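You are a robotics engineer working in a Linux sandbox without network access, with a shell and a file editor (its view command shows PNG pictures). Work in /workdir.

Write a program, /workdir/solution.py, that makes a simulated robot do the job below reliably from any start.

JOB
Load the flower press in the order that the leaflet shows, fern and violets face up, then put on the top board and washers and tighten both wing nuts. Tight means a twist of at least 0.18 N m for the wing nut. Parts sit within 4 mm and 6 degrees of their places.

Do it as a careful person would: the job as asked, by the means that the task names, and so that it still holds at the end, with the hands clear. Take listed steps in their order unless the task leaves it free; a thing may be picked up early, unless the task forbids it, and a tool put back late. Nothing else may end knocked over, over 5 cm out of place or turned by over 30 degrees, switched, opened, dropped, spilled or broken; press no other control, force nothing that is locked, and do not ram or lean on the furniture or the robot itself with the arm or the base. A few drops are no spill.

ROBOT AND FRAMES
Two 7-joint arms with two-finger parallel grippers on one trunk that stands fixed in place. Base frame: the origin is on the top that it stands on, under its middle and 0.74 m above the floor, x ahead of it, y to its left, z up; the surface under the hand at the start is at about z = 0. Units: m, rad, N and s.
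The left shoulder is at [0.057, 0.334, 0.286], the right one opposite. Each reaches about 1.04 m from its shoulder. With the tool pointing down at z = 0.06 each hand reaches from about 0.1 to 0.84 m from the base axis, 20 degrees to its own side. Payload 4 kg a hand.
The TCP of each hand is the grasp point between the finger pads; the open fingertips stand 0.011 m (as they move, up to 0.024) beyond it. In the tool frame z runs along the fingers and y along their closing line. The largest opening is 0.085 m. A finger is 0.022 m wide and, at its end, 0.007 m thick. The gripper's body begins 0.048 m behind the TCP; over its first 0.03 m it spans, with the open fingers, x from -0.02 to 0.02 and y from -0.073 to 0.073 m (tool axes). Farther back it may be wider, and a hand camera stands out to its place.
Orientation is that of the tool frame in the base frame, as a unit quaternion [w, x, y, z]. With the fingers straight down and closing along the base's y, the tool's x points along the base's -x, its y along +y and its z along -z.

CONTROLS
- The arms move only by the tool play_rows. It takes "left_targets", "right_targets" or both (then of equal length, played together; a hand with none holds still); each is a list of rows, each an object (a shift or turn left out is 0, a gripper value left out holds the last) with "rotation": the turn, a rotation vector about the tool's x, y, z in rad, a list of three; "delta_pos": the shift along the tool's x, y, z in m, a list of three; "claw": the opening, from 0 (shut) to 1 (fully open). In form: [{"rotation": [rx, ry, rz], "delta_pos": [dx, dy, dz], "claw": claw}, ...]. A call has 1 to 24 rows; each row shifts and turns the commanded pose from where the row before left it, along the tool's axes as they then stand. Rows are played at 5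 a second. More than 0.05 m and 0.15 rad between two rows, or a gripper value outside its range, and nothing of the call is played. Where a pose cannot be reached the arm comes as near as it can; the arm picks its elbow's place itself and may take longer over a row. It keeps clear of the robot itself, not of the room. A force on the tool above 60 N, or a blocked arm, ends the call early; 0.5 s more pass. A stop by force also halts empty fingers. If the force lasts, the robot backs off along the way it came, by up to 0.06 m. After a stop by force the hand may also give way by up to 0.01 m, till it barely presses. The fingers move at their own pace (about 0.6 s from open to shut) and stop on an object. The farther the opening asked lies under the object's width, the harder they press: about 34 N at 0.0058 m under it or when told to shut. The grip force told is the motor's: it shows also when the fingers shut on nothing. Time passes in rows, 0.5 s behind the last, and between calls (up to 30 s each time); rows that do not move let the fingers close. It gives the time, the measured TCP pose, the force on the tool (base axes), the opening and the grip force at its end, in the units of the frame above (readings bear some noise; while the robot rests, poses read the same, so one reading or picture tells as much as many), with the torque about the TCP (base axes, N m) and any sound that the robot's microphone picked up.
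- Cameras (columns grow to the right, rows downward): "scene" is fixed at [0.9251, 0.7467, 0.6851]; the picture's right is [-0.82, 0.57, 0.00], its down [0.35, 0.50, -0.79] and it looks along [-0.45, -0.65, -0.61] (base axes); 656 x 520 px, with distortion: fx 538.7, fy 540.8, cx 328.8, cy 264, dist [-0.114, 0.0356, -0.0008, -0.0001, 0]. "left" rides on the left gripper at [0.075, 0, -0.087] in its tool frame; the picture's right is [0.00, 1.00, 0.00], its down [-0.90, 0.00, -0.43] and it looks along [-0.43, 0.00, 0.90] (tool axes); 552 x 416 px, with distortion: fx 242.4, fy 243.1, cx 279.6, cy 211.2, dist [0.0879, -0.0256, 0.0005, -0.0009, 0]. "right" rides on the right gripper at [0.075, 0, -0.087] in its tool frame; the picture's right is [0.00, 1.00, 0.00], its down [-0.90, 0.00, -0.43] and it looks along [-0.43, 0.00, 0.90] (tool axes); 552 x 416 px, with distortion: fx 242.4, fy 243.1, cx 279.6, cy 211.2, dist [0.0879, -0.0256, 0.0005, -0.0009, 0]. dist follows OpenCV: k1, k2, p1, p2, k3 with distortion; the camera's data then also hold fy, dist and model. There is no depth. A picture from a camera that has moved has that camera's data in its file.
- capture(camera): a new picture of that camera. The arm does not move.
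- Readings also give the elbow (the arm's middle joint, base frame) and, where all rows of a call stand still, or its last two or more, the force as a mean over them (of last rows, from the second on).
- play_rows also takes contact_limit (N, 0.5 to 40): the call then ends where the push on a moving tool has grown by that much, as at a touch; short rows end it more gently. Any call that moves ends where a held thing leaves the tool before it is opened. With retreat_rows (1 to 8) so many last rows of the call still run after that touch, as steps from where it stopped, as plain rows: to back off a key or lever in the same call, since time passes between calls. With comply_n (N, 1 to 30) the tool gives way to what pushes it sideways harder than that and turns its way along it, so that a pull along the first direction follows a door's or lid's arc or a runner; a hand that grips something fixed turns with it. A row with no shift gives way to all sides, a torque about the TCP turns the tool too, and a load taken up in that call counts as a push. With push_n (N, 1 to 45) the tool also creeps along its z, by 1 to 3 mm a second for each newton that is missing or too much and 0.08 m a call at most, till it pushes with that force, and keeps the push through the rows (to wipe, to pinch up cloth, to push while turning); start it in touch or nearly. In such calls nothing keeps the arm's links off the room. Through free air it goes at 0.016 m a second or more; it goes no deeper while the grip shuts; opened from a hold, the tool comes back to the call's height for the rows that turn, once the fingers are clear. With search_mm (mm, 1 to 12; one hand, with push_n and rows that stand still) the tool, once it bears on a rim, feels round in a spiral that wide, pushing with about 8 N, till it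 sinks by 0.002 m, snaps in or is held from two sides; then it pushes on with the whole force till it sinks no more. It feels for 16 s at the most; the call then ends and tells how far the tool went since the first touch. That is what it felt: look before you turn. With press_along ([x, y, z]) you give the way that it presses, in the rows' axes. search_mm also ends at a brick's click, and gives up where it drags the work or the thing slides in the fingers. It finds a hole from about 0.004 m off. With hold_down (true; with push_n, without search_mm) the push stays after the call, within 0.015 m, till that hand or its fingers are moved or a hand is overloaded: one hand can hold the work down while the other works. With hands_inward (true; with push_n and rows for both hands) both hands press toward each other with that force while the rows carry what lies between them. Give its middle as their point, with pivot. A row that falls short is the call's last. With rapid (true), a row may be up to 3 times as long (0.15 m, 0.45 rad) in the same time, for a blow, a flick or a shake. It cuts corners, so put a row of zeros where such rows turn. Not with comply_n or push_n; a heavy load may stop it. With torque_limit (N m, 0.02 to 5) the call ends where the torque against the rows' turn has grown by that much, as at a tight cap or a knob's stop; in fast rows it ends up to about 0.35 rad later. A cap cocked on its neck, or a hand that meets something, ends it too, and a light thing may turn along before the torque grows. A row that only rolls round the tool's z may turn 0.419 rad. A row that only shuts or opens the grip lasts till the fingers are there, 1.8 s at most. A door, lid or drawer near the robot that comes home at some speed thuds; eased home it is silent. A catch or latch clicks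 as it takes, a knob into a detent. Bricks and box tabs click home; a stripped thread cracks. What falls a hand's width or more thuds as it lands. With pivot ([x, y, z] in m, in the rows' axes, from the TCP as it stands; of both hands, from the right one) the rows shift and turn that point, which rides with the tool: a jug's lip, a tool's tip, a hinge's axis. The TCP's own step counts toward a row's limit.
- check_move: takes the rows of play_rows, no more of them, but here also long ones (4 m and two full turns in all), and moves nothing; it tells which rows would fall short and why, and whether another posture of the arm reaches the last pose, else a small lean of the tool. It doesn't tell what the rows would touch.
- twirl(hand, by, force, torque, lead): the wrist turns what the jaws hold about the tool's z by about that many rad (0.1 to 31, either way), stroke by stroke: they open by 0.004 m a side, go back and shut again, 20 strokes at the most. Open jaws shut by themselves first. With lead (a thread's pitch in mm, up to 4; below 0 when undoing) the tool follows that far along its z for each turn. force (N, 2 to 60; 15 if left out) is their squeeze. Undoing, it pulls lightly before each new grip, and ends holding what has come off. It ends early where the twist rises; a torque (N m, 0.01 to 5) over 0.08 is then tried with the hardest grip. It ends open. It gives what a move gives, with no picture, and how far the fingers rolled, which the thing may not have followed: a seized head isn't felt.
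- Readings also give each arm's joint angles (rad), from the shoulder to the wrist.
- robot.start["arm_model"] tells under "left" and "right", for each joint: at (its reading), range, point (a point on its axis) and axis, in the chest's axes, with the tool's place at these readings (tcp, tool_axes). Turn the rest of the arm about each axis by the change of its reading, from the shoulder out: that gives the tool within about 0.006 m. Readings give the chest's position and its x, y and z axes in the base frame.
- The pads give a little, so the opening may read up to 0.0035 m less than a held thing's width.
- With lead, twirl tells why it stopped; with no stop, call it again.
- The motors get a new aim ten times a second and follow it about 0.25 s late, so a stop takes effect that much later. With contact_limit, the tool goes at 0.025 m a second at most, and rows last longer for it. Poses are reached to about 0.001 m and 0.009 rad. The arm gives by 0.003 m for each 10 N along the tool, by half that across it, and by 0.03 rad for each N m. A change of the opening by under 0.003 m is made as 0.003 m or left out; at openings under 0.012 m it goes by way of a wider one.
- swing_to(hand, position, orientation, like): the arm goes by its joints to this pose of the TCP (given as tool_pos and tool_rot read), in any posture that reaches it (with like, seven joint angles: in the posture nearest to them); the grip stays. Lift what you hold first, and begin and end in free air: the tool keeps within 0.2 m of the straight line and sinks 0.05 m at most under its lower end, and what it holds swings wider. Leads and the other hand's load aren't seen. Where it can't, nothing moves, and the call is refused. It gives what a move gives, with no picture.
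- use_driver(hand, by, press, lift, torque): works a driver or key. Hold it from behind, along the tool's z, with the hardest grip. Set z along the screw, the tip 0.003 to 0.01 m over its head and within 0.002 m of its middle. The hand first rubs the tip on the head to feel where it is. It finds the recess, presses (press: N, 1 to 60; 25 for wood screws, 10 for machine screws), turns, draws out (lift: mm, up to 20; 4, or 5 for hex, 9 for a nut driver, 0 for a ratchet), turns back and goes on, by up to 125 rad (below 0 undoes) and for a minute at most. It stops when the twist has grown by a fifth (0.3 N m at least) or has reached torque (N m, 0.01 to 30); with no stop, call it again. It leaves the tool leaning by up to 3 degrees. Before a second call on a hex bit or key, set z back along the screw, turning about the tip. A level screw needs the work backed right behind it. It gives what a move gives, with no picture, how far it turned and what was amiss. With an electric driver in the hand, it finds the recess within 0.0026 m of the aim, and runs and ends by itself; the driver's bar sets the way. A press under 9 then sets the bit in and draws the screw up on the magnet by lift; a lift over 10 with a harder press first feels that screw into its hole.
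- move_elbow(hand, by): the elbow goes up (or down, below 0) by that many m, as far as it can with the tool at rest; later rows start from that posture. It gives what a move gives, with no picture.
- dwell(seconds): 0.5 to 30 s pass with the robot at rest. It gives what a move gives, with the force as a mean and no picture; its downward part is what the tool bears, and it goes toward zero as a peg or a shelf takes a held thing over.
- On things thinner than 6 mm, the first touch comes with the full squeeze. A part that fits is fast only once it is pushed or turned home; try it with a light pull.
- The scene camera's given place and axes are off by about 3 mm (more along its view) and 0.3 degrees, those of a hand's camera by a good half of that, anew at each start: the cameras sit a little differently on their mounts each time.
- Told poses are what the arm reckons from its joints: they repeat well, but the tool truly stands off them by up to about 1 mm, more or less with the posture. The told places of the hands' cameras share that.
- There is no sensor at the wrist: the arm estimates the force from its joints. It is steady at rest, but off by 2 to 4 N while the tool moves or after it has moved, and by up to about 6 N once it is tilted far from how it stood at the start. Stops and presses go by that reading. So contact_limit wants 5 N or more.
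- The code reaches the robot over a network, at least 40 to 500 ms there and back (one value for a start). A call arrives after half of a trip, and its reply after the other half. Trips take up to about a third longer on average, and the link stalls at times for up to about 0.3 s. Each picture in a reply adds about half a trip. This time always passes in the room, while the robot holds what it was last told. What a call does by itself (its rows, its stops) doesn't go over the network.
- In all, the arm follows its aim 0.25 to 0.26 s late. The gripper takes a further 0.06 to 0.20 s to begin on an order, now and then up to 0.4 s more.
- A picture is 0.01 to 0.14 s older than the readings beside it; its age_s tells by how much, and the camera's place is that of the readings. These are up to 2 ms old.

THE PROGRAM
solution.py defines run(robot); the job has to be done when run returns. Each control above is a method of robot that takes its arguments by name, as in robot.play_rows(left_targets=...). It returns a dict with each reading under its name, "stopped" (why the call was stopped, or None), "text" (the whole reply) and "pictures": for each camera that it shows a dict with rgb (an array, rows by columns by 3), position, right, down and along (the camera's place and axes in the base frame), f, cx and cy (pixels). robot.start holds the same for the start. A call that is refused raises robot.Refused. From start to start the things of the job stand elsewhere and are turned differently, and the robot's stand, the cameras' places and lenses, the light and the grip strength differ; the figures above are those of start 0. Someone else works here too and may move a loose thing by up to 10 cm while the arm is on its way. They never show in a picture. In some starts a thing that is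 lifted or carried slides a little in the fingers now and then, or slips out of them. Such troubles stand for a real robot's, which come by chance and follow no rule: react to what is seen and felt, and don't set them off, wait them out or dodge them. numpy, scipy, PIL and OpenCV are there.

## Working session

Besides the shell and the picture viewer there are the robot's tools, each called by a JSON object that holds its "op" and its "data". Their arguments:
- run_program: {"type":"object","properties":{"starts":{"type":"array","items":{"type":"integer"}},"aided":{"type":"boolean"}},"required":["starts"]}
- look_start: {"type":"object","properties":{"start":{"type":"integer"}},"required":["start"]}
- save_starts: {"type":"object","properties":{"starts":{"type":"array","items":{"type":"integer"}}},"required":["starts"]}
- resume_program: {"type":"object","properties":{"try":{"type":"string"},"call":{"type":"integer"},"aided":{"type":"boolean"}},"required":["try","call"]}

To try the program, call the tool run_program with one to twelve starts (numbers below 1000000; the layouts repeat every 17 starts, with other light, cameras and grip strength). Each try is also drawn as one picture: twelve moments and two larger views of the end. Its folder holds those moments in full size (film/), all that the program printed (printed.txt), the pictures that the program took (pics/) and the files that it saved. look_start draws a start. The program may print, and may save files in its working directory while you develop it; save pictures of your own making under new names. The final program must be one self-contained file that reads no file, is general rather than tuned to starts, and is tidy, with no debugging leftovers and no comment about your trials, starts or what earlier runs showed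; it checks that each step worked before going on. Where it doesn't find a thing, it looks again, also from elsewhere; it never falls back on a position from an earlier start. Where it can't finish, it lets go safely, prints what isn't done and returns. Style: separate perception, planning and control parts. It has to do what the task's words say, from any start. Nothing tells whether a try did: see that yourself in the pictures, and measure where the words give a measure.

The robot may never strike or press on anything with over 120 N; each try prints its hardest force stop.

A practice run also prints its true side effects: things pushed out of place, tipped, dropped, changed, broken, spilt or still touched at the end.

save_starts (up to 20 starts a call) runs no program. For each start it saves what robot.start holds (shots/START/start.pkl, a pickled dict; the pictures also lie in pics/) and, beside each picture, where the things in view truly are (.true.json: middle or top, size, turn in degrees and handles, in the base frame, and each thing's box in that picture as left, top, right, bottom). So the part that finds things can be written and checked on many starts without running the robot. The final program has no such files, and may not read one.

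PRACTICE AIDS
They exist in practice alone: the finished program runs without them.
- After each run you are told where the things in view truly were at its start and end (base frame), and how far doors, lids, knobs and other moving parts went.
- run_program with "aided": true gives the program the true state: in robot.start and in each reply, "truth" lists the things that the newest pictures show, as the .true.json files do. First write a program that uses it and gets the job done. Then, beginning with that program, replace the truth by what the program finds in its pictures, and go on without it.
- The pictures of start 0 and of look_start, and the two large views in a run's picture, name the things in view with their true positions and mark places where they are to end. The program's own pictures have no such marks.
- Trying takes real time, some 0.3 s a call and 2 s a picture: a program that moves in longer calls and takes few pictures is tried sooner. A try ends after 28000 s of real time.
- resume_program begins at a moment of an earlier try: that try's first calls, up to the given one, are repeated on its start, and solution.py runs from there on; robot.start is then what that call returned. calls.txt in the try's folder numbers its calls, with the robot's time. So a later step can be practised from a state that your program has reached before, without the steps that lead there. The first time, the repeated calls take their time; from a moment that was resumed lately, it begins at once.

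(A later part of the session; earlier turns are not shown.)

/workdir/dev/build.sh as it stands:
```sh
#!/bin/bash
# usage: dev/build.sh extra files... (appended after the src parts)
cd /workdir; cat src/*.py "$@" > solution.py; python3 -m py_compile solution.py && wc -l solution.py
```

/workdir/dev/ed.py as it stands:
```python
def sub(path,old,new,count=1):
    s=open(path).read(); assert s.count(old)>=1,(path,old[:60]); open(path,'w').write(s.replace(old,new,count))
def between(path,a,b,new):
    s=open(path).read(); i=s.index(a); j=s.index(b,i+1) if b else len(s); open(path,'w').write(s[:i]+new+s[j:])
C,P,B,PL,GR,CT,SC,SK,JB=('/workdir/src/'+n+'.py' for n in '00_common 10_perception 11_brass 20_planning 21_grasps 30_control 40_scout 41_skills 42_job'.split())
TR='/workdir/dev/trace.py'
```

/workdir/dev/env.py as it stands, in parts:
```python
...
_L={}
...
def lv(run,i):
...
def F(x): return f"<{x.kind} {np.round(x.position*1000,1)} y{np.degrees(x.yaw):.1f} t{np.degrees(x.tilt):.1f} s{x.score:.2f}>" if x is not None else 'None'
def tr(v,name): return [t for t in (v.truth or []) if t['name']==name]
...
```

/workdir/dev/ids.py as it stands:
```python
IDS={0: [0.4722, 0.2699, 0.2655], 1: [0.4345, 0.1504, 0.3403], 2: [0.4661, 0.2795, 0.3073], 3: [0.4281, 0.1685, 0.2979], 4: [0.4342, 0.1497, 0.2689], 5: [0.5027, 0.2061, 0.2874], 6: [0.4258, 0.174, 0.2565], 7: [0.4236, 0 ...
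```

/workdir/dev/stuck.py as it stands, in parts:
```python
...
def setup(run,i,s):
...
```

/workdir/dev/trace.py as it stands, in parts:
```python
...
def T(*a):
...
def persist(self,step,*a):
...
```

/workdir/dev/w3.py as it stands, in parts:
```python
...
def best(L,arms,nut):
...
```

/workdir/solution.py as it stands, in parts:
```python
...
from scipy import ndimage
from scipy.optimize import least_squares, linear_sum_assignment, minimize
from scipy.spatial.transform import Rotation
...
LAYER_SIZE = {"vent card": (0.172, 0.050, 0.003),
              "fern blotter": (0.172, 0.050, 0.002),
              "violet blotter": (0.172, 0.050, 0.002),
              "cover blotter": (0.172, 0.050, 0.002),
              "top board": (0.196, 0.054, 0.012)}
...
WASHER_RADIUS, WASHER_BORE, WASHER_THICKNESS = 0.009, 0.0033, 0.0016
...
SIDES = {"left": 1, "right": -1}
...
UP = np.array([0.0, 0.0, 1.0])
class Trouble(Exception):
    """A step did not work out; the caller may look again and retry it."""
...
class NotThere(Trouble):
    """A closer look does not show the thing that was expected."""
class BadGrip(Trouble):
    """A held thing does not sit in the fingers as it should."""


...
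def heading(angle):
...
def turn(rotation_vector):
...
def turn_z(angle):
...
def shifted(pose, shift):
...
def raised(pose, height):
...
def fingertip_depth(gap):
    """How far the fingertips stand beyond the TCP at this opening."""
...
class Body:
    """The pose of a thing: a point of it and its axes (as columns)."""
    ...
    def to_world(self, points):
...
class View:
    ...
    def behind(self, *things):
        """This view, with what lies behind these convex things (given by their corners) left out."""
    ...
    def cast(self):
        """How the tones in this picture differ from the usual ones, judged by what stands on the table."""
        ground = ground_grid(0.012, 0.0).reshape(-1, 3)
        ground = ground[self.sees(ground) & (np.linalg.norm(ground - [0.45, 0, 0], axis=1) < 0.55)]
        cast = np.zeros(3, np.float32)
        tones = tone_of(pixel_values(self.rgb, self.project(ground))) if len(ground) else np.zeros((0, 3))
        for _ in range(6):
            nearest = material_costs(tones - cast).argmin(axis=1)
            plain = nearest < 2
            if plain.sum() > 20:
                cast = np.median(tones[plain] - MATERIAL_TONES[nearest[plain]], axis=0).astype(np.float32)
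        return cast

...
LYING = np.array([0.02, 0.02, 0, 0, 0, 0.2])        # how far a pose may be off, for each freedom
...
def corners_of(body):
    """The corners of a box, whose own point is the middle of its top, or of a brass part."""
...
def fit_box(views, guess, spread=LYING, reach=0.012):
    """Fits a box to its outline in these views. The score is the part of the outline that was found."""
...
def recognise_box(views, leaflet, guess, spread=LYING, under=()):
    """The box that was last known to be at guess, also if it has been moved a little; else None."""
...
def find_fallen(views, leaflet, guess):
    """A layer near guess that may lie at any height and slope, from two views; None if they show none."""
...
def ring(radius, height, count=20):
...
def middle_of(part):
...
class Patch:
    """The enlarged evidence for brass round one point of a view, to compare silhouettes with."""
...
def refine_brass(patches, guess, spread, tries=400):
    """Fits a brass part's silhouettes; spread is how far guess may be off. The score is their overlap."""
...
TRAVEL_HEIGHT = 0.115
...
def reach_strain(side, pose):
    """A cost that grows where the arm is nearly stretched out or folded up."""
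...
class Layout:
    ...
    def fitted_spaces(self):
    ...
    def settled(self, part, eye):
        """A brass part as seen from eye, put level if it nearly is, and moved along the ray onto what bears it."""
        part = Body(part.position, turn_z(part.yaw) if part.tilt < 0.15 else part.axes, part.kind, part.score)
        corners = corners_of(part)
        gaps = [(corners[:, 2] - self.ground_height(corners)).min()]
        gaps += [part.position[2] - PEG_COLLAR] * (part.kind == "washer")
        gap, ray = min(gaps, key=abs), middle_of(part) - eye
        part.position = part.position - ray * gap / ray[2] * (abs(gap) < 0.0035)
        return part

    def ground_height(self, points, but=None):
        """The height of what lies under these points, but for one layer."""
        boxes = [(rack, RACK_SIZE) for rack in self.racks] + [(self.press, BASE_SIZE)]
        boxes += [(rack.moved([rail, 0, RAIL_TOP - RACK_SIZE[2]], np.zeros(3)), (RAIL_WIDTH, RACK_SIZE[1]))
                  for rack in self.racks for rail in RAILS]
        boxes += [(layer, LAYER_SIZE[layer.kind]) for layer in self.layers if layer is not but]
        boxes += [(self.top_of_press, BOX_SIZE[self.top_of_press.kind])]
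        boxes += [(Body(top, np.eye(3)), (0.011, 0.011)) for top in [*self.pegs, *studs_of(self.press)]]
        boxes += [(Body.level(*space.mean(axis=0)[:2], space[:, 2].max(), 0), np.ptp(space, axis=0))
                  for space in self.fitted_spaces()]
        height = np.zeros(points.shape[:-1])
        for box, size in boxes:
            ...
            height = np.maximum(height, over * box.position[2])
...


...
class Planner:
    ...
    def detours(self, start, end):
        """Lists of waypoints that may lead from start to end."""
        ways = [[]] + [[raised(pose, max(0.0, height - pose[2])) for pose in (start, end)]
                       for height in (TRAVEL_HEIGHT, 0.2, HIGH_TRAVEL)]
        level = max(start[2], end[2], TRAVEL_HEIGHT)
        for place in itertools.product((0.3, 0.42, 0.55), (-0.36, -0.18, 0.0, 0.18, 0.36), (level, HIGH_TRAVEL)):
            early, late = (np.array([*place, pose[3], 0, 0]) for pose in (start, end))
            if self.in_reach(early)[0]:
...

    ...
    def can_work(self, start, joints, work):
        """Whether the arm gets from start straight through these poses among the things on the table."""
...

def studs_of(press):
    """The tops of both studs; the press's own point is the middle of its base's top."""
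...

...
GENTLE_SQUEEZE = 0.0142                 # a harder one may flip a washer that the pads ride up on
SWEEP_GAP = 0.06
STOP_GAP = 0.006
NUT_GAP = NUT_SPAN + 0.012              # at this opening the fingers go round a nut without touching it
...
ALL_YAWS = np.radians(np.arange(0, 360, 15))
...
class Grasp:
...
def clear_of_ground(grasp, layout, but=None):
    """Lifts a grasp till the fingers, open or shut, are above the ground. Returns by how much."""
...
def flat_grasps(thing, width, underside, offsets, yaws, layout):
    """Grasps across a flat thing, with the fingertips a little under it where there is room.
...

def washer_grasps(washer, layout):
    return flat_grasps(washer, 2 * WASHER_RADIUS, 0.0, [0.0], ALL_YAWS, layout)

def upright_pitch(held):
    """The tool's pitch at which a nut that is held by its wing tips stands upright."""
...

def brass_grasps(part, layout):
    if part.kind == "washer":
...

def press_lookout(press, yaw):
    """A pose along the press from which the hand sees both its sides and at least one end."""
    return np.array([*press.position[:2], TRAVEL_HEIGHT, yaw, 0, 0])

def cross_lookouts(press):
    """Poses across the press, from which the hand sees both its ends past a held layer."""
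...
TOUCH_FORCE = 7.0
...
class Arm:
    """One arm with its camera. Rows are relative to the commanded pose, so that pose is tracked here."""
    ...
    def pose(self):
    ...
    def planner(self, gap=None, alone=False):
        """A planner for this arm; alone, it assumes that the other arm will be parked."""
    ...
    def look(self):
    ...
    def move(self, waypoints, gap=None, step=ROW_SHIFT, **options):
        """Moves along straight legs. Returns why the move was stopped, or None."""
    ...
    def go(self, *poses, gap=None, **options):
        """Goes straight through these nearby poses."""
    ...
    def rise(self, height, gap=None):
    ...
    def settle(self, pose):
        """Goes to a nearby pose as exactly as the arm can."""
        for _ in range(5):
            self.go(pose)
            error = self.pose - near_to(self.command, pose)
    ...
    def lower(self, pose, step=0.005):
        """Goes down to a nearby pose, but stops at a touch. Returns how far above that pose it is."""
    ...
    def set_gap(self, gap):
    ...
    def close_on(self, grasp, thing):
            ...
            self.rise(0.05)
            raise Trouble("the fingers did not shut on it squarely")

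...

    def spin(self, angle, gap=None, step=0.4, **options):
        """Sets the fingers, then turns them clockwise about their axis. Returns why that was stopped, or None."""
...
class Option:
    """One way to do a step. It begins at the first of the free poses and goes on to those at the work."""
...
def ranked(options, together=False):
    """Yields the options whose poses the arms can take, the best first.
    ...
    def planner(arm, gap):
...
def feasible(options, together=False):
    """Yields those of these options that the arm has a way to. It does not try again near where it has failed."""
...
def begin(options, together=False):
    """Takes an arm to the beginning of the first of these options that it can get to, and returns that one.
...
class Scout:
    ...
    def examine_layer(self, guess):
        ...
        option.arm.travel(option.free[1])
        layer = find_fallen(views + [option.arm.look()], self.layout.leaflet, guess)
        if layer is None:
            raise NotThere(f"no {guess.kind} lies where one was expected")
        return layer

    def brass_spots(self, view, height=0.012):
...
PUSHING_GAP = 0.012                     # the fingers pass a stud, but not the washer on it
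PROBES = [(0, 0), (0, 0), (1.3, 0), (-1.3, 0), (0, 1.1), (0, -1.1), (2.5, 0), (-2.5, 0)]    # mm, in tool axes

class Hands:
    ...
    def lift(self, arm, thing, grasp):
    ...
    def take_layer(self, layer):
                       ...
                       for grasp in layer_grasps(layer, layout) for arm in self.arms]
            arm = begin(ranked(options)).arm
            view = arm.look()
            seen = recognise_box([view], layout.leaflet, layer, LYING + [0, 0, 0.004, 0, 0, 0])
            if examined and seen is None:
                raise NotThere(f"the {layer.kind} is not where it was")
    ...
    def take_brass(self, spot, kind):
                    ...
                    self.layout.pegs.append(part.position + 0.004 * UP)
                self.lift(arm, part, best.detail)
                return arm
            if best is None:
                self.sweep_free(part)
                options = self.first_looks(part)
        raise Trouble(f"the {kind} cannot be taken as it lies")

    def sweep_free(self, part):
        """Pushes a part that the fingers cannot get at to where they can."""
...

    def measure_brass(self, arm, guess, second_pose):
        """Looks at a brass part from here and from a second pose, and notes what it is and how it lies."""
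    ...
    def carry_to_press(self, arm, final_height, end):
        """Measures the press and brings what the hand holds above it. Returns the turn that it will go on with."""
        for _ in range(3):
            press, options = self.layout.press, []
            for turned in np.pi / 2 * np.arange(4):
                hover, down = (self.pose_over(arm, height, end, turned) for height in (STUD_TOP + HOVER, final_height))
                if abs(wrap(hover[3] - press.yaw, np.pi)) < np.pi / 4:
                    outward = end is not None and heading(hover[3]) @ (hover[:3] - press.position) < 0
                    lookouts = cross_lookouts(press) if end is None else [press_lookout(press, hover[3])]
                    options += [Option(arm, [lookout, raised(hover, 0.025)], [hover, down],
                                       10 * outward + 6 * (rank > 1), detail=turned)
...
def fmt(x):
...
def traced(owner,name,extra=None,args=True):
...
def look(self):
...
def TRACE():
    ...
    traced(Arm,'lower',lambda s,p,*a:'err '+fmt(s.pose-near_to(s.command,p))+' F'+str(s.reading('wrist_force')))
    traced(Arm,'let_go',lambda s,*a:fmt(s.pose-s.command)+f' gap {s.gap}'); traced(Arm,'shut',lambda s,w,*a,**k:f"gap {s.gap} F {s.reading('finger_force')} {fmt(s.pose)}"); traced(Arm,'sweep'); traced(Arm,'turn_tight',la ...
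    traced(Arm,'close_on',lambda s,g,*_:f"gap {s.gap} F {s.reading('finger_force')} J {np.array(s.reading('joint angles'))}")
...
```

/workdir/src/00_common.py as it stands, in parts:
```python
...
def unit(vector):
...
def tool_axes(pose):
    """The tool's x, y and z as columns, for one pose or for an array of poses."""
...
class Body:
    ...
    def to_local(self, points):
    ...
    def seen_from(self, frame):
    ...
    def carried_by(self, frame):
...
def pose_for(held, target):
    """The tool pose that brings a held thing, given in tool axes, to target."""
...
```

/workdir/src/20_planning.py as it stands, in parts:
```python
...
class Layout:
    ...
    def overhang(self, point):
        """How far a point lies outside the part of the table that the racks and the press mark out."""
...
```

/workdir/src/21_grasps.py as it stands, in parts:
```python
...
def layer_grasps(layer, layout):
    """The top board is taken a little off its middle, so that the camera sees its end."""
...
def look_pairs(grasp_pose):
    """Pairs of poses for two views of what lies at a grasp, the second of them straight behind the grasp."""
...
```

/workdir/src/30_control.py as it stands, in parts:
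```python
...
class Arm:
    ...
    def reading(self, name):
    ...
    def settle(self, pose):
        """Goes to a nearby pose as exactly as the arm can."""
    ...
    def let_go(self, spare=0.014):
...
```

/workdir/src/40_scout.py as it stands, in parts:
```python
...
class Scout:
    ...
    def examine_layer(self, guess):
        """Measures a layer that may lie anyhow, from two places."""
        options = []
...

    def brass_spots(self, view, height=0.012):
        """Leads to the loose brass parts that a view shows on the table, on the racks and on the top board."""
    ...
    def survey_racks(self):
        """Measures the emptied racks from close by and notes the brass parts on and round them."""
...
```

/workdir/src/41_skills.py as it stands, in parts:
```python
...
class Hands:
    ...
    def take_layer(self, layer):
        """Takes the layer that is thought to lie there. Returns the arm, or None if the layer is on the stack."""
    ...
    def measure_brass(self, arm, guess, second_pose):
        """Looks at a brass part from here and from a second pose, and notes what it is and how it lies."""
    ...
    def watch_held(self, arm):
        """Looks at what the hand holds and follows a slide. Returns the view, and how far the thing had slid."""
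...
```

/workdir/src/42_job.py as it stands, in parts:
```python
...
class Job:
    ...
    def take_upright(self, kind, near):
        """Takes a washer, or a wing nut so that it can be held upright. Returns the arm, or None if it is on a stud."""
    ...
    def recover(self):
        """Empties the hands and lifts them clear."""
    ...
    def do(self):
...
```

```bash
cd /workdir; cp -r src src_bak5; grep -h -A1 "dragged" runs/037_*/trace.txt | grep -c dragged; grep -h "###" runs/037_*/trace.txt | grep -A1 dragged | grep moved | awk '{print $NF}' | tr '\n' ' '; echo
cat > /tmp/e.py <<'E'
exec(open('/workdir/dev/ed.py').read())
sub(C,"from scipy.optimize import least_squares, linear_sum_assignment, minimize","from scipy.optimize import least_squares, linear_sum_assignment, linprog, minimize")
sub(C,'''    """A held thing does not sit in the fingers as it should."""''','''    """A thing does not sit in the fingers as it should."""''')

# planning
sub(PL,'''        part = Body(part.position, turn_z(part.yaw) if part.tilt < 0.15 else part.axes, part.kind, part.score)
''','''        flat = part.kind == "washer" and not np.ptp(self.ground_height(part.position + ring(WASHER_RADIUS, 0)))
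        level = part.tilt < (0.6 if flat else 0.15)
        part = Body(part.position, turn_z(part.yaw) if level else part.axes, part.kind, part.score)
''')
sub(PL,'''    def ground_height(self, points, but=None):''','''    def resting_poses(self, layer):
        """How a layer at this place would rest on what lies under it, tipped towards either end."""
        place, points = Body.level(*layer.position[:2], 0.0, layer.yaw), footprint(layer.kind)
        planes = np.column_stack([points[:, :2], np.ones(len(points))])
        ground = self.ground_height(place.to_world(points))
        lowest = [linprog([end, 0, 1], -planes, -ground, bounds=(None, None)).x for end in (-0.01, 0.01)]
        return [Body(place.position + (height + LAYER_SIZE[layer.kind][2]) * UP,
                     place.axes @ turn(np.arctan([across, -along, 0])), layer.kind) for along, across, height in lowest]

    def ground_height(self, points, but=None):''')
sub(PL,'''def studs_of(press):''','''def footprint(kind):
    """Points on the underside of a layer or a washer, a little in from its rim."""
    if kind == "washer":
        return ring(WASHER_RADIUS - 0.003, 0)
    length, width, thickness = LAYER_SIZE[kind]
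    return np.array([(x * (length / 2 - 0.003), y * (width / 2 - 0.003), -thickness)
                     for x in np.linspace(-1, 1, 25) for y in np.linspace(-1, 1, 6)])


def studs_of(press):''')
sub(PL,'''        """Lists of waypoints that may lead from start to end."""
''','''        """Lists of waypoints that may lead from start to end. A pitch that the two share is kept."""
''')
sub(PL,'''        level = max(start[2], end[2], TRAVEL_HEIGHT)
''','''        level, pitch = max(start[2], end[2], TRAVEL_HEIGHT), end[4] * (abs(start[4] - end[4]) < 0.04)
''')
sub(PL,"np.array([*place, pose[3], 0, 0]) for pose in (start, end))","np.array([*place, pose[3], pitch, 0]) for pose in (start, end))")

# grasps
sub(GR,'''SWEEP_GAP = 0.06
''','''SWEEP_GAP, DRAG_GAP = 0.06, 0.001
''')
between(GR,'def washer_grasps','def upright_pitch','''def washer_grasps(washer, layout, yaws=ALL_YAWS):
    grasps = flat_grasps(washer, 2 * WASHER_RADIUS, 0.0, [0.0], yaws, layout)
    return [grasp for grasp in grasps if washer.tilt < (0.01 if grasp.feel else 0.45)]


''')
sub(GR,'''def brass_grasps(part, layout):''','''def drags(thing, layout):
    """(cost, start, end) of ways to slide a flat thing under the fingertips to where the fingers have room round it."""
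    underside, place = thing.to_world(footprint(thing.kind)), Body.level(*thing.position[:2], 0.0, thing.yaw)
    if thing.kind == "washer":
        middle, core, room = middle_of(thing), ring(0.011, 0), np.vstack([ring(0.028, 0), ring(0.018, 0)])
    else:
        middle, core, room = thing.position, ring(0.02, 0), np.vstack([ring(0.038, 0), ring(0.03, 0)])
    ways = []
    for bearing, distance in itertools.product(ALL_YAWS, (0.01, 0.02, 0.03, 0.05, 0.08)):
        along = heading(bearing)
        track = layout.ground_height(underside + np.linspace(0, distance, 10)[:, None, None] * along)
        under, around = (layout.ground_height(place.to_world(points) + distance * along) for points in (core, room))
        if (track > np.maximum(track[0], underside[:, 2] + 0.001)).any() or max(*under, *around) > under.min():
            continue
        strain = min(reach_strain(side, np.array([*(middle + distance * along), 0, 0, 0])) for side in SIDES.values())
        for turned, ahead in itertools.product(np.pi / 2 * np.arange(4), (0.0, 0.005, 0.01)):
            start = np.array([*(middle + ahead * along + fingertip_depth(DRAG_GAP) * UP), bearing + turned, 0, 0])
            end = shifted(start, distance * along)
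            if all(clear_of_ground(Grasp(pose, DRAG_GAP, DRAG_GAP), layout) < 0.001 for pose in (start, end)):
                ways.append((600 * distance + 1500 * ahead + 3 * strain, start, end))
    return ways


def brass_grasps(part, layout):''')
sub(GR,'''def press_lookout(press, yaw):
    """A pose along the press from which the hand sees both its sides and at least one end."""
    return np.array([*press.position[:2], TRAVEL_HEIGHT, yaw, 0, 0])''','''def press_lookout(press, yaw, pitch=0.0):
    """A pose along the press from which the hand sees both its sides and at least one end."""
    return np.array([*press.position[:2], TRAVEL_HEIGHT, yaw, pitch, 0])''')

# control
sub(CT,'''            raise Trouble("the fingers did not shut on it squarely")''','''            raise BadGrip("the fingers did not shut on it squarely")''')
sub(CT,'''    def spin(self, angle''','''    def drag(self, start, end):
        """Sets the shut fingertips on a flat thing and slides it along the ground."""
        self.go(raised(start, 0.022))
        if self.lower(raised(start, -0.012), step=0.003) < 0.024:
            self.move([shifted(self.command, end[:3] - start[:3])], step=0.005, push_n=TOUCH_FORCE)
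            self.command = self.pose
        self.rise(0.06)

    def spin(self, angle''')

# scout
sub(SC,'''        layer = find_fallen(views + [option.arm.look()], self.layout.leaflet, guess)
        if layer is None:
            raise NotThere(f"no {guess.kind} lies where one was expected")
        return layer
''','''        views.append(option.arm.look())
        layer = find_fallen(views, self.layout.leaflet, guess)
        if layer is None:
            raise NotThere(f"no {guess.kind} lies where one was expected")
        rested = [fit_box(views, pose, reach=0.006) for pose in self.layout.resting_poses(layer)]
        rested = [pose for pose in rested if pose.score > 0.75 * layer.score
                  and np.abs(corners_of(pose) - corners_of(layer)).max() < 0.01]
        return max(rested, key=lambda pose: pose.score, default=layer)
''')

# skills
sub(SK,'''PROBES = ''','''PINCH_TURNS = np.radians([9, -9, 18, -18, 4.5, -4.5, 13.5, -13.5, 22.5])
PROBES = ''')
sub(SK,'''        for _ in range(5):
            layout.layers[:]''','''        for _ in range(6):
            layout.layers[:]''')
sub(SK,'''            arm = begin(ranked(options)).arm
            view = arm.look()
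            seen = recognise_box([view], layout.leaflet, layer, LYING + [0, 0, 0.004, 0, 0, 0])
''','''            if examined and not any(feasible(ranked(options))):
                self.work_free(layer)
                plain = examined = False
                continue
            arm = begin(ranked(options)).arm
            view = arm.look()
            seen = recognise_box([view], layout.leaflet, layer, LYING + [0, 0, 0.004 * (not examined), 0, 0, 0])
''')
sub(SK,'''                self.lift(arm, part, best.detail)
                return arm
            if best is None:
                self.sweep_free(part)
''','''                (self.pinch_washer if best.detail.feel else self.lift)(arm, part, best.detail)
                return arm
            if best is None:
                self.work_free(part)
''')
between(SK,'    def sweep_free','    def measure_brass','''    def pinch_washer(self, arm, washer, grasp):
        """Takes a washer off level ground. Its rim gives a hold only here and there, so the hand tries round it."""
        with suppress(BadGrip):
            return self.lift(arm, washer, grasp)
        for turned in PINCH_TURNS:
            arm.set_gap(0.05)
            patch = Patch(arm.look().behind(*self.layout.fitted_spaces()), middle_of(washer))
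            washer = refine_brass([patch], washer, np.array([0.006, 0.006, 0, 0, 0, 0]))
            if washer.score < 0.6:
                break
            again = [other for other in washer_grasps(washer, self.layout, [grasp.pose[3] - washer.yaw + turned])
                     if arm.planner(other.opening).can_work(arm.command, arm.joints, [other.pose])]
            if again:
                with suppress(BadGrip):
                    return self.lift(arm, washer, min(again, key=lambda other: other.cost))
        raise Trouble("the washer does not stay between the fingertips")

    def work_free(self, thing):
        """Brings a thing that the fingers cannot get at to where they can: a nut is pushed, a flat thing is slid."""
        plan, act, gap = (sweeps, Arm.sweep, SWEEP_GAP) if thing.kind == "wing nut" else (drags, Arm.drag, DRAG_GAP)
        option = begin(ranked([Option(arm, [raised(start, 0.06)], [start, end, raised(end, 0.07)], cost, gap)
                               for cost, start, end in plan(thing, self.layout) for arm in self.arms]))
        start, end = option.work[:2]
        act(option.arm, start, end)
        thing.position = thing.position + 0.7 * (end - start)[:3]

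''')
sub(SK,'''        """Measures the press and brings what the hand holds above it. Returns the turn that it will go on with."""
''','''        """Measures the press and brings what the hand holds above it. Returns the turn that it will go on with.

        A washer is kept level on the way, as it works out of a pinch by the pads' corners when it is tilted.
        """
''')
sub(SK,'''                    lookouts = cross_lookouts(press) if end is None else [press_lookout(press, hover[3])]
''','''                    pitch = hover[4] * (arm.held.kind == "washer")
                    lookouts = cross_lookouts(press) if end is None else [press_lookout(press, hover[3], pitch)]
''')
sub(TR,"traced(Arm,'sweep');","traced(Arm,'sweep'); traced(Arm,'drag',lambda s,*a:fmt(s.pose)); traced(Hands,'pinch_washer'); traced(Hands,'work_free');")
E
python3 /tmp/e.py; dev/build.sh; python3 dev/lint.py; awk 'length>120' solution.py
cat > /tmp/a.py <<'E'
exec(open('/workdir/dev/env.py').read())
import re
for run in ('036_start16','036_start5','036_start0'):
    for l in open(f'runs/{run}/trace.txt'):
        if 'find_fallen' in l: print(run,l[:230].strip())
E
python3 /tmp/a.py | head -30; cat dev/stuck.py
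```

```text
7
28 4 29 30 29 25 1 
2709 solution.py
undefined set()
unused set()
unknown attrs set()
long lines 0
036_start16 126.2 w  187 find_fallen (V14,V15) <leaflet [293.6 131.9   0. ] y42.2 t60.0 r0 s0.88> <fern blotter [ 535. -110.   10.] y55.0 t0.0 r0 s0.95> -> <fern blotter [ 520.4 -119.2    1.7] y53.6 t2.6 r-0 s1.00>
036_start16 142.7 w  210 find_fallen (V19,V20) <leaflet [293.6 131.9   0. ] y42.2 t60.0 r0 s0.88> <fern blotter [ 515. -130.   10.] y55.0 t0.0 r0 s0.58> -> <fern blotter [ 520.4 -118.8    1.4] y53.6 t2.2 r-0 s1.00>
036_start16 226.4 w  324 find_fallen (V32,V33) <leaflet [293.6 131.9   0. ] y42.2 t60.0 r0 s0.88> <fern blotter [ 535. -110.   10.] y55.0 t0.0 r0 s0.95> -> <fern blotter [ 520.7 -119.2    1.1] y53.6 t3.1 r0 s1.00>
036_start5 94.0 w  124 find_fallen (V8,V9) <leaflet [291.8 131.4   0. ] y42.3 t60.0 r0 s0.89> <vent card [ 535. -115.   10.] y55.0 t0.0 r0 s0.96> -> <vent card [ 519.8 -118.7    2.3] y53.6 t7.3 r0 s0.94>
036_start5 99.9 w  133 find_fallen (V10,V11) <leaflet [291.8 131.4   0. ] y42.3 t60.0 r0 s0.89> <vent card [ 640. -185.   45.] y30.0 t0.0 r0 s0.52> -> <vent card [ 520.  -118.5    5.2] y54.2 t5.5 r-1 s0.83>
036_start5 119.7 w  161 find_fallen (V15,V16) <leaflet [291.8 131.4   0. ] y42.3 t60.0 r0 s0.89> <vent card [ 510. -120.   45.] y55.0 t0.0 r0 s0.78> -> <vent card [ 520.8 -118.3    4. ] y54.3 t3.4 r-1 s0.93>
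036_start5 133.6 w  182 find_fallen (V19,V20) <leaflet [291.8 131.4   0. ] y42.3 t60.0 r0 s0.89> <vent card [ 525. -135.   45.] y55.0 t0.0 r0 s0.66> -> <vent card [ 520.1 -118.4    3.6] y53.8 t8.8 r0 s0.86>
036_start5 430.0 w  676 find_fallen (V53,V54) <leaflet [291.8 131.4   0. ] y42.3 t60.0 r0 s0.89> <vent card [ 535. -115.   10.] y55.0 t0.0 r0 s0.96> -> <vent card [ 520.7 -118.3    5.1] y53.9 t9.1 r-1 s0.77>
036_start5 443.9 w  694 find_fallen (V56,V57) <leaflet [291.8 131.4   0. ] y42.3 t60.0 r0 s0.89> <vent card [ 635. -190.   45.] y30.0 t0.0 r0 s0.53> -> <vent card [ 519.7 -118.6    4.5] y53.9 t6.6 r-0 s0.90>
036_start5 473.3 w  733 find_fallen (V63,V64) <leaflet [291.8 131.4   0. ] y42.3 t60.0 r0 s0.89> <vent card [ 610. -160.   10.] y50.0 t0.0 r0 s0.46> -> <vent card [ 520.4 -118.4    4.1] y53.7 t6.7 r-1 s0.85>
036_start5 522.9 w  795 find_fallen (V69,V70) <leaflet [291.8 131.4   0. ] y42.3 t60.0 r0 s0.89> <vent card [ 535. -150.   45.] y55.0 t0.0 r0 s0.62> -> <vent card [ 520.  -119.     3.4] y53.6 t7.7 r0 s0.94>
036_start5 551.9 w  832 find_fallen (V74,V75) <leaflet [291.8 131.4   0. ] y42.3 t60.0 r0 s0.89> <vent card [ 535. -115.   10.] y55.0 t0.0 r0 s0.96> -> <vent card [ 519.9 -118.4    4.1] y53.7 t9.8 r0 s0.94>
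036_start5 559.5 w  843 find_fallen (V76,V77) <leaflet [291.8 131.4   0. ] y42.3 t60.0 r0 s0.89> <vent card [ 635. -190.   45.] y30.0 t0.0 r0 s0.54> -> <vent card [ 519.9 -119.     5.4] y53.6 t6.6 r-0 s0.98>
036_start5 618.8 w  915 find_fallen (V85,V86) <leaflet [291.8 131.4   0. ] y42.3 t60.0 r0 s0.89> <vent card [ 485. -105.   45.] y55.0 t0.0 r0 s0.80> -> <vent card [ 522.8 -119.4    5.1] y54.0 t7.9 r-0 s0.91>
036_start5 642.8 w  947 find_fallen (V90,V91) <leaflet [291.8 131.4   0. ] y42.3 t60.0 r0 s0.89> <vent card [ 455. -335.   45.] y45.0 t0.0 r0 s0.64> -> None
036_start5 694.5 w 1010 find_fallen (V96,V97) <leaflet [291.8 131.4   0. ] y42.3 t60.0 r0 s0.89> <vent card [ 535. -115.   10.] y55.0 t0.0 r0 s0.96> -> <vent card [ 520.4 -119.7    3. ] y53.7 t6.0 r1 s0.94>
036_start5 707.0 w 1025 find_fallen (V99,V100) <leaflet [291.8 131.4   0. ] y42.3 t60.0 r0 s0.89> <vent card [ 635. -190.   45.] y30.0 t0.0 r0 s0.54> -> <vent card [ 519.5 -118.8    1.5] y53.6 t5.8 r0 s0.89>
036_start5 775.2 w 1118 find_fallen (V105,V106) <leaflet [291.8 131.4   0. ] y42.3 t60.0 r0 s0.89> <vent card [ 500. -105.   45.] y55.0 t0.0 r0 s0.71> -> <vent card [ 520.4 -119.3    2.6] y53.9 t0.0 r0 s0.90>
036_start5 810.0 w 1163 find_fallen (V110,V111) <leaflet [291.8 131.4   0. ] y42.3 t60.0 r0 s0.89> <vent card [ 510. -130.   10.] y55.0 t0.0 r0 s0.65> -> <vent card [ 521.1 -119.1    3.6] y54.3 t3.5 r-1 s0.85>
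036_start5 856.0 w 1223 find_fallen (V115,V116) <leaflet [291.8 131.4   0. ] y42.3 t60.0 r0 s0.89> <vent card [575. -50.  10.] y55.0 t0.0 r0 s0.96> -> <vent card [556.7 -56.7   3.4] y53.9 t7.0 r0 s0.93>
036_start5 864.0 w 1233 find_fallen (V117,V118) <leaflet [291.8 131.4   0. ] y42.3 t60.0 r0 s0.89> <vent card [ 635. -190.   45.] y30.0 t0.0 r0 s0.55> -> <vent card [556.1 -56.4   3.4] y53.5 t6.1 r1 s0.94>
036_start5 877.4 w 1251 find_fallen (V121,V122) <leaflet [291.8 131.4   0. ] y42.3 t60.0 r0 s0.89> <vent card [560. -70.  45.] y55.0 t0.0 r0 s0.82> -> <vent card [557.2 -56.    4. ] y54.0 t7.4 r-1 s0.90>
036_start5 904.5 w 1284 find_fallen (V125,V126) <leaflet [291.8 131.4   0. ] y42.3 t60.0 r0 s0.89> <vent card [550. -70.  10.] y55.0 t0.0 r0 s0.70> -> <vent card [559.9 -58.    3.3] y53.8 t7.7 r1 s0.81>
036_start5 1003.5 w 1404 find_fallen (V137,V138) <leaflet [291.8 131.4   0. ] y42.3 t60.0 r0 s0.89> <vent card [575. -50.  10.] y55.0 t0.0 r0 s0.96> -> <vent card [557.2 -56.9   2.9] y54.0 t0.0 r0 s0.95>
036_start0 145.7 w  230 find_fallen (V16,V17) <leaflet [257.4 -23.3   0. ] y91.5 t60.0 r0 s0.88> <cover blotter [610.  15.  45.] y100.0 t0.0 r0 s0.90> -> <cover blotter [598.  -15.3  13.5] y103.6 t7.5 r-7 s1.00>
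exec(open('/workdir/dev/env.py').read())
def unplain(x):
    if isinstance(x,tuple): return Body(np.array(x[1]),np.array(x[2]),x[3],x[4]) if x[0]=='B' else np.array(x[1])
    if isinstance(x,list): return [unplain(i) for i in x]
    return x
def setup(run,i,s):
    L=Layout(); S=pickle.load(open(f'/workdir/runs/{run}/states.pkl','rb')); S=S[max(S)]
    for k,v in S['layout'].items(): setattr(L,k,unplain(v))
    rd=dict(pickle.load(open(f'/workdir/shots/{s}/start.pkl','rb'))); rd.update(load(run)[i][2])
    arms=[Arm(None,n,rd,L) for n in SIDES]; arms[0].other,arms[1].other=arms[::-1]; return L,arms
if __name__=='__main__':
  for run,i,s in (('036_start5',235,5),('036_start16',35,16)):
    L,(a,b)=setup(run,i,s); bearing=a.side*PARK_BEARING
    place=(shoulder(a.side)+PARK_DISTANCE*heading(bearing))*[1,1,0]+HIGH_TRAVEL*UP
    pl=a.planner(); print(run,a.command,a.joints,'room',pl.clearance(a.command)*1000,pl.clearance(a.command,False,np.array([a.reading('elbow')]))*1000,'right',b.command)
    for roll in (np.clip(a.roll,2.0,2*np.pi-2),np.pi,a.roll):
        goal=np.array([*place,bearing+a.side*roll,0,0]); print(' ',roll,pl.clearance(goal)*1000,[np.array(w)[:,:4].round(2).tolist() for w,j in itertools.islice(pl.routes(a.command,a.joints,goal),1)])
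    _L.clear()
```

```bash
cd /workdir; for f in runs/037_*/trace.txt runs/035_*/trace.txt; do grep -B3 -A5 "### dragged" $f | grep -E "lower|dragged|measure_brass|stop" | cut -c1-190 | sed "s|^|${f:5:10} |"; done | head -60
```

```text
037_start0  577.4 w  878 measure_brass left <washer [579.1  94.5   0. ] y0.0 t0.0 r0 s0.00> [579.1  94.5  90. ][179.9   0.    0. ] -> <washer [580.   94.9   0. ] y-0.0 t0.0 r0 s0.89> 
037_start0  583.7 w  887 lower left [580.   94.9  20.5][260.4   0.    0. ] -> 0.0047 err [ 0.7 -0.3  4.7][-0.  -0.2 -0. ] F[-1.6, -0.2, 1.4]
037_start0  586.1 w  891 ### dragged
037_start0  590.5 w  898 measure_brass left <washer [550. 100.   0.] y0.0 t0.0 r0 s0.00> [550. 100.  90.][179.9   0.    0. ] -> <washer [577.5  95.2  -0. ] y-0.0 t0.0 r0 s0.90> 
037_start0  596.5 w  905 lower left [575.   95.2  17.5][179.9  28.6   0. ] -> 0.0084 err [0.3 0.2 8.4][ 0.2 -0.2 -0.2] F[-1.6, 0.3, -1.7]
037_start0  624.2 w  946 measure_brass left <washer [578.7  96.7   0. ] y0.0 t0.0 r0 s0.00> [578.7  96.7  90. ][179.9   0.    0. ] -> <washer [580.7  95.9   0. ] y-0.0 t0.0 r0 s0.88> 
037_start0  630.2 w  954 lower left [580.7  95.9  20.5][262.5   0.    0. ] -> 0.0048 err [ 0.7 -0.7  4.8][ 0.2 -0.1 -0.1] F[-2.5, 1.5, 6.4]
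037_start0  632.6 w  959 ### dragged
037_start0  636.8 w  966 measure_brass left <washer [550. 100.   0.] y0.0 t0.0 r0 s0.00> [550. 100.  90.][179.9   0.    0. ] -> <washer [553.9 100.1   0. ] y-0.0 t0.0 r0 s0.87> 
037_start0  644.0 w  974 lower left [556.9 100.1  16.8][179.9  11.5   0. ] -> 0.0084 err [ 0.1 -0.3  8.4][-0.  -0.2 -0.1] F[-1.6, -0.2, -2.1]
037_start3  583.0 w  875 measure_brass left <washer [551.3  79.3   0. ] y0.0 t0.0 r0 s0.00> [551.3  79.3  90. ][120.   0.   0.] -> <washer [552.2  78.6   0. ] y0.0 t0.0 r0 s0.91> 
037_start3  589.6 w  885 lower left [552.2  78.6  20.5][46.1  0.   0. ] -> 0.0047 err [-0.   0.2  4.7][-0.2  0.   0.1] F[1.7, 0.2, 1.8]
037_start3  592.3 w  889 ### dragged
037_start3  597.2 w  897 measure_brass left <washer [530. 100.   0.] y0.0 t0.0 r0 s0.00> [530. 100.  90.][120.   0.   0.] -> <washer [550.8  80.4   0. ] y-0.0 t0.0 r0 s0.93> 
037_start3  603.0 w  904 lower left [548.9  83.6  17.5][120.   28.6   0. ] -> 0.0091 err [0.4 0.2 9.1][-0.  -0.2  0. ] F[0.7, 1.3, 2.0]
037_start3  615.2 w  924 measure_brass left <washer [550.8  80.4   0. ] y0.0 t0.0 r0 s0.00> [550.8  80.4  90. ][120.   0.   0.] -> <washer [551.6  78.5   0. ] y0.0 t0.0 r0 s0.91> 
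037_start3  621.7 w  934 lower left [551.6  78.5  20.5][45.2  0.   0. ] -> 0.0058 err [0.  0.2 5.8][ 0.2 -0.   0.3] F[-0.1, 0.1, 3.0]
037_start3  624.3 w  938 ### dragged
037_start3  629.1 w  945 measure_brass left <washer [530. 100.   0.] y0.0 t0.0 r0 s0.00> [530. 100.  90.][120.   0.   0.] -> <washer [551.3  78.9  -0. ] y-0.0 t0.0 r0 s0.92> 
037_start3  635.3 w  951 lower left [552.8  76.3  16.8][120.   11.5   0. ] -> 0.0089 err [ 0.3 -0.1  8.9][-0.  -0.2  0. ] F[0.1, 1.0, 2.1]
037_start3  648.1 w  971 measure_brass left <washer [551.3  78.9   0. ] y0.0 t0.0 r0 s0.00> [551.3  78.9  90. ][120.   0.   0.] -> <washer [551.6  78.6  -0. ] y0.0 t0.0 r0 s0.91> 
037_start3  654.3 w  981 lower left [551.6  78.6  20.5][45.2  0.   0. ] -> 0.0053 err [ 0.3 -0.2  5.3][ 0.3 -0.1  0. ] F[1.7, 0.0, 1.8]
037_start3  657.7 w  987 ### dragged
037_start3  663.1 w  995 measure_brass left <washer [530. 100.   0.] y0.0 t0.0 r0 s0.00> [530. 100.  90.][120.   0.   0.] -> <washer [550.8  79.5   0. ] y-0.0 t0.0 r0 s0.92> 
037_start3  668.9 w 1001 lower left [551.6  77.9  16.8][120.   11.5   0. ] -> 0.0090 err [-0.7 -0.1  9. ][ 0.3 -0.  -0.1] F[-0.3, 1.3, 2.3]
037_start3  703.6 w 1051 measure_brass left <washer [550.8  79.5   0. ] y0.0 t0.0 r0 s0.00> [550.8  79.5  90. ][120.   0.   0.] -> <washer [551.3  78.    0. ] y0.0 t0.0 r0 s0.91> 
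037_start3  710.1 w 1062 lower left [551.3  78.   20.5][44.1  0.   0. ] -> 0.0051 err [-0.2  0.1  5.1][-0.1 -0.2  0.2] F[0.4, 1.1, 3.3]
037_start3  713.6 w 1068 ### dragged
037_start3  719.2 w 1077 measure_brass left <washer [530. 100.   0.] y0.0 t0.0 r0 s0.00> [530. 100.  90.][120.   0.   0.] -> <washer [546.7  80.9   0. ] y0.1 t0.0 r0 s0.92> 
037_start3  725.6 w 1084 lower left [546.3  81.5  17.4][120.   19.5   0. ] -> 0.0093 err [-0.3  0.6  9.3][ 0.3  0.1 -0.2] F[-1.3, -0.3, 0.3]
037_start3  839.9 w 1252 measure_brass left <washer [550.2  79.3   0. ] y0.0 t0.0 r0 s0.00> [550.2  79.3  90. ][120.   0.   0.] -> <washer [552.1  78.8   0. ] y0.0 t0.0 r0 s0.90> 
037_start3  846.4 w 1261 lower left [552.1  78.8  20.5][46.2  0.   0. ] -> 0.0052 err [ 1.  -0.1  5.2][-0.1 -0.  -0.1] F[0.0, 0.5, 0.2]
037_start3  849.0 w 1266 ### dragged
035_start0  449.1 w  623 measure_brass right <washer [550.  20.   0.] y0.0 t0.0 r0 s0.00> [550.  20.  90.][-180.1    0.     0. ] -> <washer [540.4  -8.5   0. ] y0.0 t0.0 r0 s0.93> 
035_start0  454.2 w  629 lower right [540.4  -8.5  20.5][-198.5    0.     0. ] -> 0.0044 err [ 0.4 -0.5  4.4][-0.  -0.3 -0.1] F[-0.7, -0.3, 3.0]
035_start0  456.6 w  632 ### dragged
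035_start0  459.2 w  637 measure_brass right <washer [550.  20.   0.] y0.0 t0.0 r0 s0.00> [550.  20.  90.][-180.1    0.     0. ] -> <washer [542.3  -4.9   0. ] y-0.0 t0.0 r0 s0.92> 
035_start0  464.5 w  642 lower right [542.3  -4.9  15.1][-180.1    0.     0. ] -> 0.0084 err [-0.3  0.1  8.4][ 0.1  0.1 -0. ] F[0.4, 1.0, 2.5]
035_start5  260.4 w  350 measure_brass left <washer [515.2  91.8   0. ] y0.0 t0.0 r0 s0.00> [515.2  91.8  90. ][150.   0.   0.] -> <washer [526.5 110.6   0. ] y0.0 t0.0 r0 s0.90> 
035_start5  266.0 w  356 lower left [526.5 110.6  20.5][151.7   0.    0. ] -> 0.0055 err [-0.2  0.1  5.5][ 0.  -0.3 -0.2] F[0.1, -0.7, 0.8]
035_start5  268.9 w  361 ### dragged
035_start5  272.1 w  367 measure_brass left <washer [510.  80.   0.] y0.0 t0.0 r0 s0.00> [510.  80.  90.][150.   0.   0.] -> <washer [526.  109.6   0. ] y-0.0 t0.0 r0 s0.91> 
035_start5  277.9 w  374 lower left [526.  109.6  20.5][151.6   0.    0. ] -> 0.0053 err [-0.1 -0.5  5.3][ 0.1 -0.   0.1] F[1.2, -1.4, 0.4]
035_start5  280.9 w  380 ### dragged
035_start5  284.3 w  385 measure_brass left <washer [510.  80.   0.] y0.0 t0.0 r0 s0.00> [510.  80.  90.][150.   0.   0.] -> <washer [525.2 107.6   0. ] y0.0 t0.0 r0 s0.91> 
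035_start5  290.0 w  393 lower left [525.2 107.6  20.5][151.1   0.    0. ] -> 0.0053 err [0.9 0.5 5.3][ 0.  0. -0.] F[-0.5, -0.6, 0.7]
035_start5  293.1 w  399 ### dragged
035_start5  296.4 w  406 measure_brass left <washer [510.  80.   0.] y0.0 t0.0 r0 s0.00> [510.  80.  90.][150.   0.   0.] -> <washer [524.2 105.   -0. ] y-0.0 t0.0 r0 s0.91> 
035_start5  303.0 w  413 lower left [522.8 105.8  17.5][150.   25.8   0. ] -> 0.0094 err [-0.5 -0.2  9.4][ 0.3  0.1 -0.2] F[-0.6, -0.9, 0.2]
```

```bash
cd /workdir; cat > dev/exp11.py <<'E'

# ---- dev: drags and pinches on the bare table ----
def which():
    p=np.array(G['job'].scout.robot.start['left_tool_pos']); return min(IDS,key=lambda s:np.linalg.norm(p-IDS[s]))
def free_spot(L,r,near):
    cands=[np.array([x,y,0.]) for x in np.arange(0.25,0.72,0.02) for y in np.arange(-0.4,0.41,0.02)]
    def free(p):
        pts=p+np.vstack([ring(r,0),ring(r/2,0)])
        return L.ground_height(pts).max()<=0 and L.leaflet.to_local(p)[2]>0.15 and L.overhang(p)<-0.03
    return min((p for p in cands if free(p)),key=lambda p:np.linalg.norm(p-near))
def drop(arm,spot,yaws):
    poses=[pose_for(arm.held,Body.level(*spot[:2],0.012,y)) for y in yaws]
    o=begin(ranked([Option(arm,[raised(q,0.08)],[q]) for q in poses])); arm.go(o.work[0]); t=arm.held.carried_by(arm.frame); arm.let_go(); arm.rise(0.08); return t
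def main(robot):
    job=Job(robot); job.persist(job.prepare); h=job.hands; L=job.layout
    if which() in (0,3):
        job.scout.survey_racks(); arm=job.take_upright('washer',np.array([0.5,0,0]))
        spot=free_spot(L,0.05,[0.5,0.1*arm.side,0]); last=drop(arm,spot,ALL_YAWS[::2]).position*[1,1,0]; yaw0=arm.command[3]
        def measure():
            guess=Body.level(*last[:2],0,0,'washer'); h.scout.brass[:]=[guess]
            p1,p2=look_pairs(np.array([*last[:2],0.025,yaw0,0,0]))[0]; arm.go(p1,gap=0.065); return h.measure_brass(arm,guess,p2)
        last=measure().position
        for push,across,pitch,gap in [(7,0,0,.001),(7,1,0,.001),(4,0,0,.001),(12,0,0,.001),(12,1,0,.001),(7,0,0.3,.001),(7,1,0.3,.001),(7,0,0,.008),(7,1,0,.008),(0,1,0,.001),(0,0,0,.001)]:
            d=heading(yaw0+np.pi/2*across); d=d*(1 if d@(spot-last)>0 else -1)
            p=np.array([*last[:2],0.001,yaw0,pitch,0]); p=shifted(p,-tool_axes(p)@[-0.011*(pitch>0),0,0.024])
            if push==0: p=shifted(p,-d*(0.021 if across else 0.024))
            arm.go(raised(p,0.03),gap=gap); arm.settle(raised(p,0.012)); arm.lower(raised(p,-0.012),step=0.003)
            if push: arm.move([shifted(arm.command,0.02*d)],step=0.005,push_n=push)
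            else: arm.move([shifted(arm.command,0.025*d)],step=0.005)
            f=arm.reading('wrist_force'); z=arm.pose[2]; arm.command=arm.pose; arm.rise(0.05)
            part=measure(); T('###',push,across,pitch,gap,'moved',round((part.position-last)@d*1000,1),'aside',round(np.cross(d,part.position-last)[2]*1000,1),f,round(z*1000,1)); last=part.position
        for k in range(3):
            try:
                arm=job.take_upright('washer',last); T('### took',fmt(arm.held),arm.gap)
                other=free_spot(L,0.04,last+[0,0.1*(-1)**k,0]); arm.rise(0.02); last=drop(arm,other,np.radians(np.arange(5,360,45))+k).position*[1,1,0]; T('### carried')
                h.scout.brass[:]=[Body.level(*last[:2],0,0,'washer')]
            except Trouble as e: T('### trouble',e); job.recover()
    else:
        kind='cover blotter' if which()==4 else 'vent card'
        arm=h.take_layer(next(l for l in L.layers if l.kind==kind)); n=unit(L.leaflet.axes[:,2]*[1,1,0])
        yaws=(L.press.yaw,L.press.yaw+np.pi); side=heading(L.press.yaw+np.pi/2); side*=np.sign(side@n)
        for d in (0.066,0.11,0.067):
            t=drop(arm,L.press.position+d*side,yaws)
            try:
                arm=h.take_layer(Body.level(*t.position[:2],0.01,t.yaw,kind)); h.watch_held(arm); T('### took',fmt(arm.held),arm.gap)
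            except Trouble as e:
                T('### trouble',e); job.recover(); arm=h.take_layer(Body.level(*t.position[:2],0.01,t.yaw,kind)); T('### took',fmt(arm.held),arm.gap)
G['main']=main
E
dev/build.sh dev/trace.py dev/ids.py dev/exp11.py; cat > /tmp/a.py <<'E'
__name__='x'
exec(open('/workdir/dev/stuck.py').read())
for run,s,pairs in (('036_start16',16,[(14,15),(32,33)]),('036_start5',5,[(8,9),(19,20),(53,54),(76,77),(125,126)]),('036_start0',0,[(16,17)])):
    L,arms=setup(run,pairs[0][0],s); L.layers=[]
    if s==0: L.stack=L.stack[:2]
    for a,b in pairs:
        views=[lv(run,a),lv(run,b)]; kind={16:'fern blotter',5:'vent card',0:'cover blotter'}[s]
        t=min(tr(views[0],kind),key=lambda t:t['centre'][2]+np.linalg.norm(np.array(t['centre'])[:2]-[0.55,-0.08]))
        guess=Body.level(*t['centre'][:2],0.01,np.radians(t['yaw']),kind)
        layer=find_fallen(views,L.leaflet,guess); t0=time.time()
        rested=[fit_box(views,p,reach=0.006) for p in L.resting_poses(layer)]
        print(t['centre'],t['tilt'],F(layer),[F(r)+' %.1f'%(np.abs(corners_of(r)-corners_of(layer)).max()*1000) for r in rested],'%.1f'%(time.time()-t0),len(layer_grasps(rested[0],L)),len(drags(rested[0],L)),'%.1f'%(time.time()-t0))
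    _L.clear()
E
python3 /tmp/a.py
```

```text
2859 solution.py
[0.522, -0.119, 0.001] 0 <fern blotter [ 520.4 -119.2    1.7] y53.6 t2.7 s1.00> ['<fern blotter [ 520.5 -119.4    2. ] y53.6 t0.0 s1.00> 1.5', '<fern blotter [ 520.5 -119.4    2. ] y53.6 t0.0 s1.00> 1.5'] 0.1 94 516 0.7
[0.522, -0.119, 0.001] 0 <fern blotter [ 520.7 -119.2    1.1] y53.6 t2.8 s1.00> ['<fern blotter [ 520.8 -119.     2. ] y53.6 t0.0 s0.99> 2.6', '<fern blotter [ 520.8 -119.     2. ] y53.6 t0.0 s0.99> 2.6'] 0.1 94 504 0.7Traceback (most recent call last):
  File "/tmp/a.py", line 11, in <module>
    rested=[fit_box(views,p,reach=0.006) for p in L.resting_poses(layer)]
                                                  ~~~~~~~~~~~~~~~^^^^^^^
  File "<string>", line 1052, in resting_poses
  File "<string>", line 1066, in ground_height
  File "<string>", line 1029, in fitted_spaces
TypeError: iteration over a 0-d array
```

```bash
cd /workdir; sed -i 's/L.layers=\[\]$/L.layers=[]; L.fitted=[]/' /tmp/a.py; python3 /tmp/a.py
```

```text
[0.522, -0.119, 0.001] 0 <fern blotter [ 520.4 -119.2    1.7] y53.6 t2.7 s1.00> ['<fern blotter [ 520.5 -119.4    2. ] y53.6 t0.0 s1.00> 1.5', '<fern blotter [ 520.5 -119.4    2. ] y53.6 t0.0 s1.00> 1.5'] 0.1 94 516 0.7
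[0.522, -0.119, 0.001] 0 <fern blotter [ 520.7 -119.2    1.1] y53.6 t2.8 s1.00> ['<fern blotter [ 520.8 -119.     2. ] y53.6 t0.0 s0.99> 2.6', '<fern blotter [ 520.8 -119.     2. ] y53.6 t0.0 s0.99> 2.6'] 0.0 94 504 0.6
[0.523, -0.119, 0.002] 0 <vent card [ 519.8 -118.7    2.3] y53.6 t7.4 s0.92> ['<vent card [ 520.1 -118.9    3. ] y53.5 t0.0 s0.95> 3.9', '<vent card [ 520.1 -118.9    3. ] y53.5 t0.0 s0.95> 3.9'] 0.1 120 960 1.2
[0.523, -0.119, 0.002] 0 <vent card [ 520.1 -118.4    3.6] y53.8 t8.8 s0.86> ['<vent card [ 520.6 -118.7    3. ] y54.4 t0.0 s0.86> 4.7', '<vent card [ 520.6 -118.7    3. ] y54.4 t0.0 s0.86> 4.7'] 0.1 120 996 1.2
[0.523, -0.119, 0.002] 0 <vent card [ 520.9 -118.2    5.5] y53.9 t9.5 s0.75> ['<vent card [ 520.3 -119.5    3. ] y53.9 t0.0 s0.83> 8.9', '<vent card [ 520.3 -119.5    3. ] y53.9 t0.0 s0.83> 8.9'] 0.1 120 1008 1.2
[0.523, -0.119, 0.002] 0 <vent card [ 520.  -119.     5.4] y53.6 t6.6 s0.98> ['<vent card [ 519.2 -119.2    3. ] y54.6 t0.0 s0.75> 5.3', '<vent card [ 519.2 -119.2    3. ] y54.6 t0.0 s0.75> 5.3'] 0.1 120 948 1.2
[0.56, -0.057, 0.002] 0 <vent card [559.9 -58.    3.3] y53.8 t7.5 s0.78> ['<vent card [559.7 -57.6   3. ] y53.6 t0.0 s0.82> 4.6', '<vent card [559.7 -57.6   3. ] y53.6 t0.0 s0.82> 4.6'] 0.1 120 1020 1.2
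[0.597, -0.016, 0.012] 7 <cover blotter [598.  -15.3  13.5] y103.6 t7.5 s1.00> ['<cover blotter [597.8 -16.1   9.1] y103.3 t4.8 s0.78> 8.8', '<cover blotter [597.8 -16.1   9.1] y103.3 t4.8 s0.78> 8.8'] 0.1 120 456 0.7
```

```bash
cd /workdir; cat > /tmp/e.py <<'E'
exec(open('/workdir/dev/ed.py').read())
between(SC,'        rested = [fit_box(views, pose','    def brass_spots','''        ends = np.outer([0.5, -0.5], [LAYER_SIZE[layer.kind][0], 0, 0])
        for pose in self.layout.resting_poses(layer):
            if np.abs(pose.to_world(ends) - layer.to_world(ends)).max() < 0.005 and pose.axes[:, 2] @ layer.axes[:, 2] > 0.97:
                return fit_box(views, pose, reach=0.006)
        return layer

''')
sub(SC,'''            if np.abs(pose.to_world(ends) - layer.to_world(ends)).max() < 0.005 and pose.axes[:, 2] @ layer.axes[:, 2] > 0.97:
''','''            if np.abs(pose.to_world(ends) - layer.to_world(ends)).max() < 0.005 and layer.seen_from(pose).tilt < 0.22:
''')
sub(SC,'''        """Measures a layer that may lie anyhow, from two places."""''','''        """Measures a layer that may lie anyhow, from two places. What it rests on tells its tilt better than they do."""''')
sub(SC,'''from two places. What it rests on tells its tilt better than they do."""''','''from two places. Its tilt is better told by what it rests on."""''')
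E
python3 /tmp/e.py; dev/build.sh; python3 dev/lint.py;  dev/build.sh dev/trace.py dev/ids.py dev/exp11.py
```

```text
2710 solution.py
undefined set()
unused set()
unknown attrs set()
long lines 0
2860 solution.py
```

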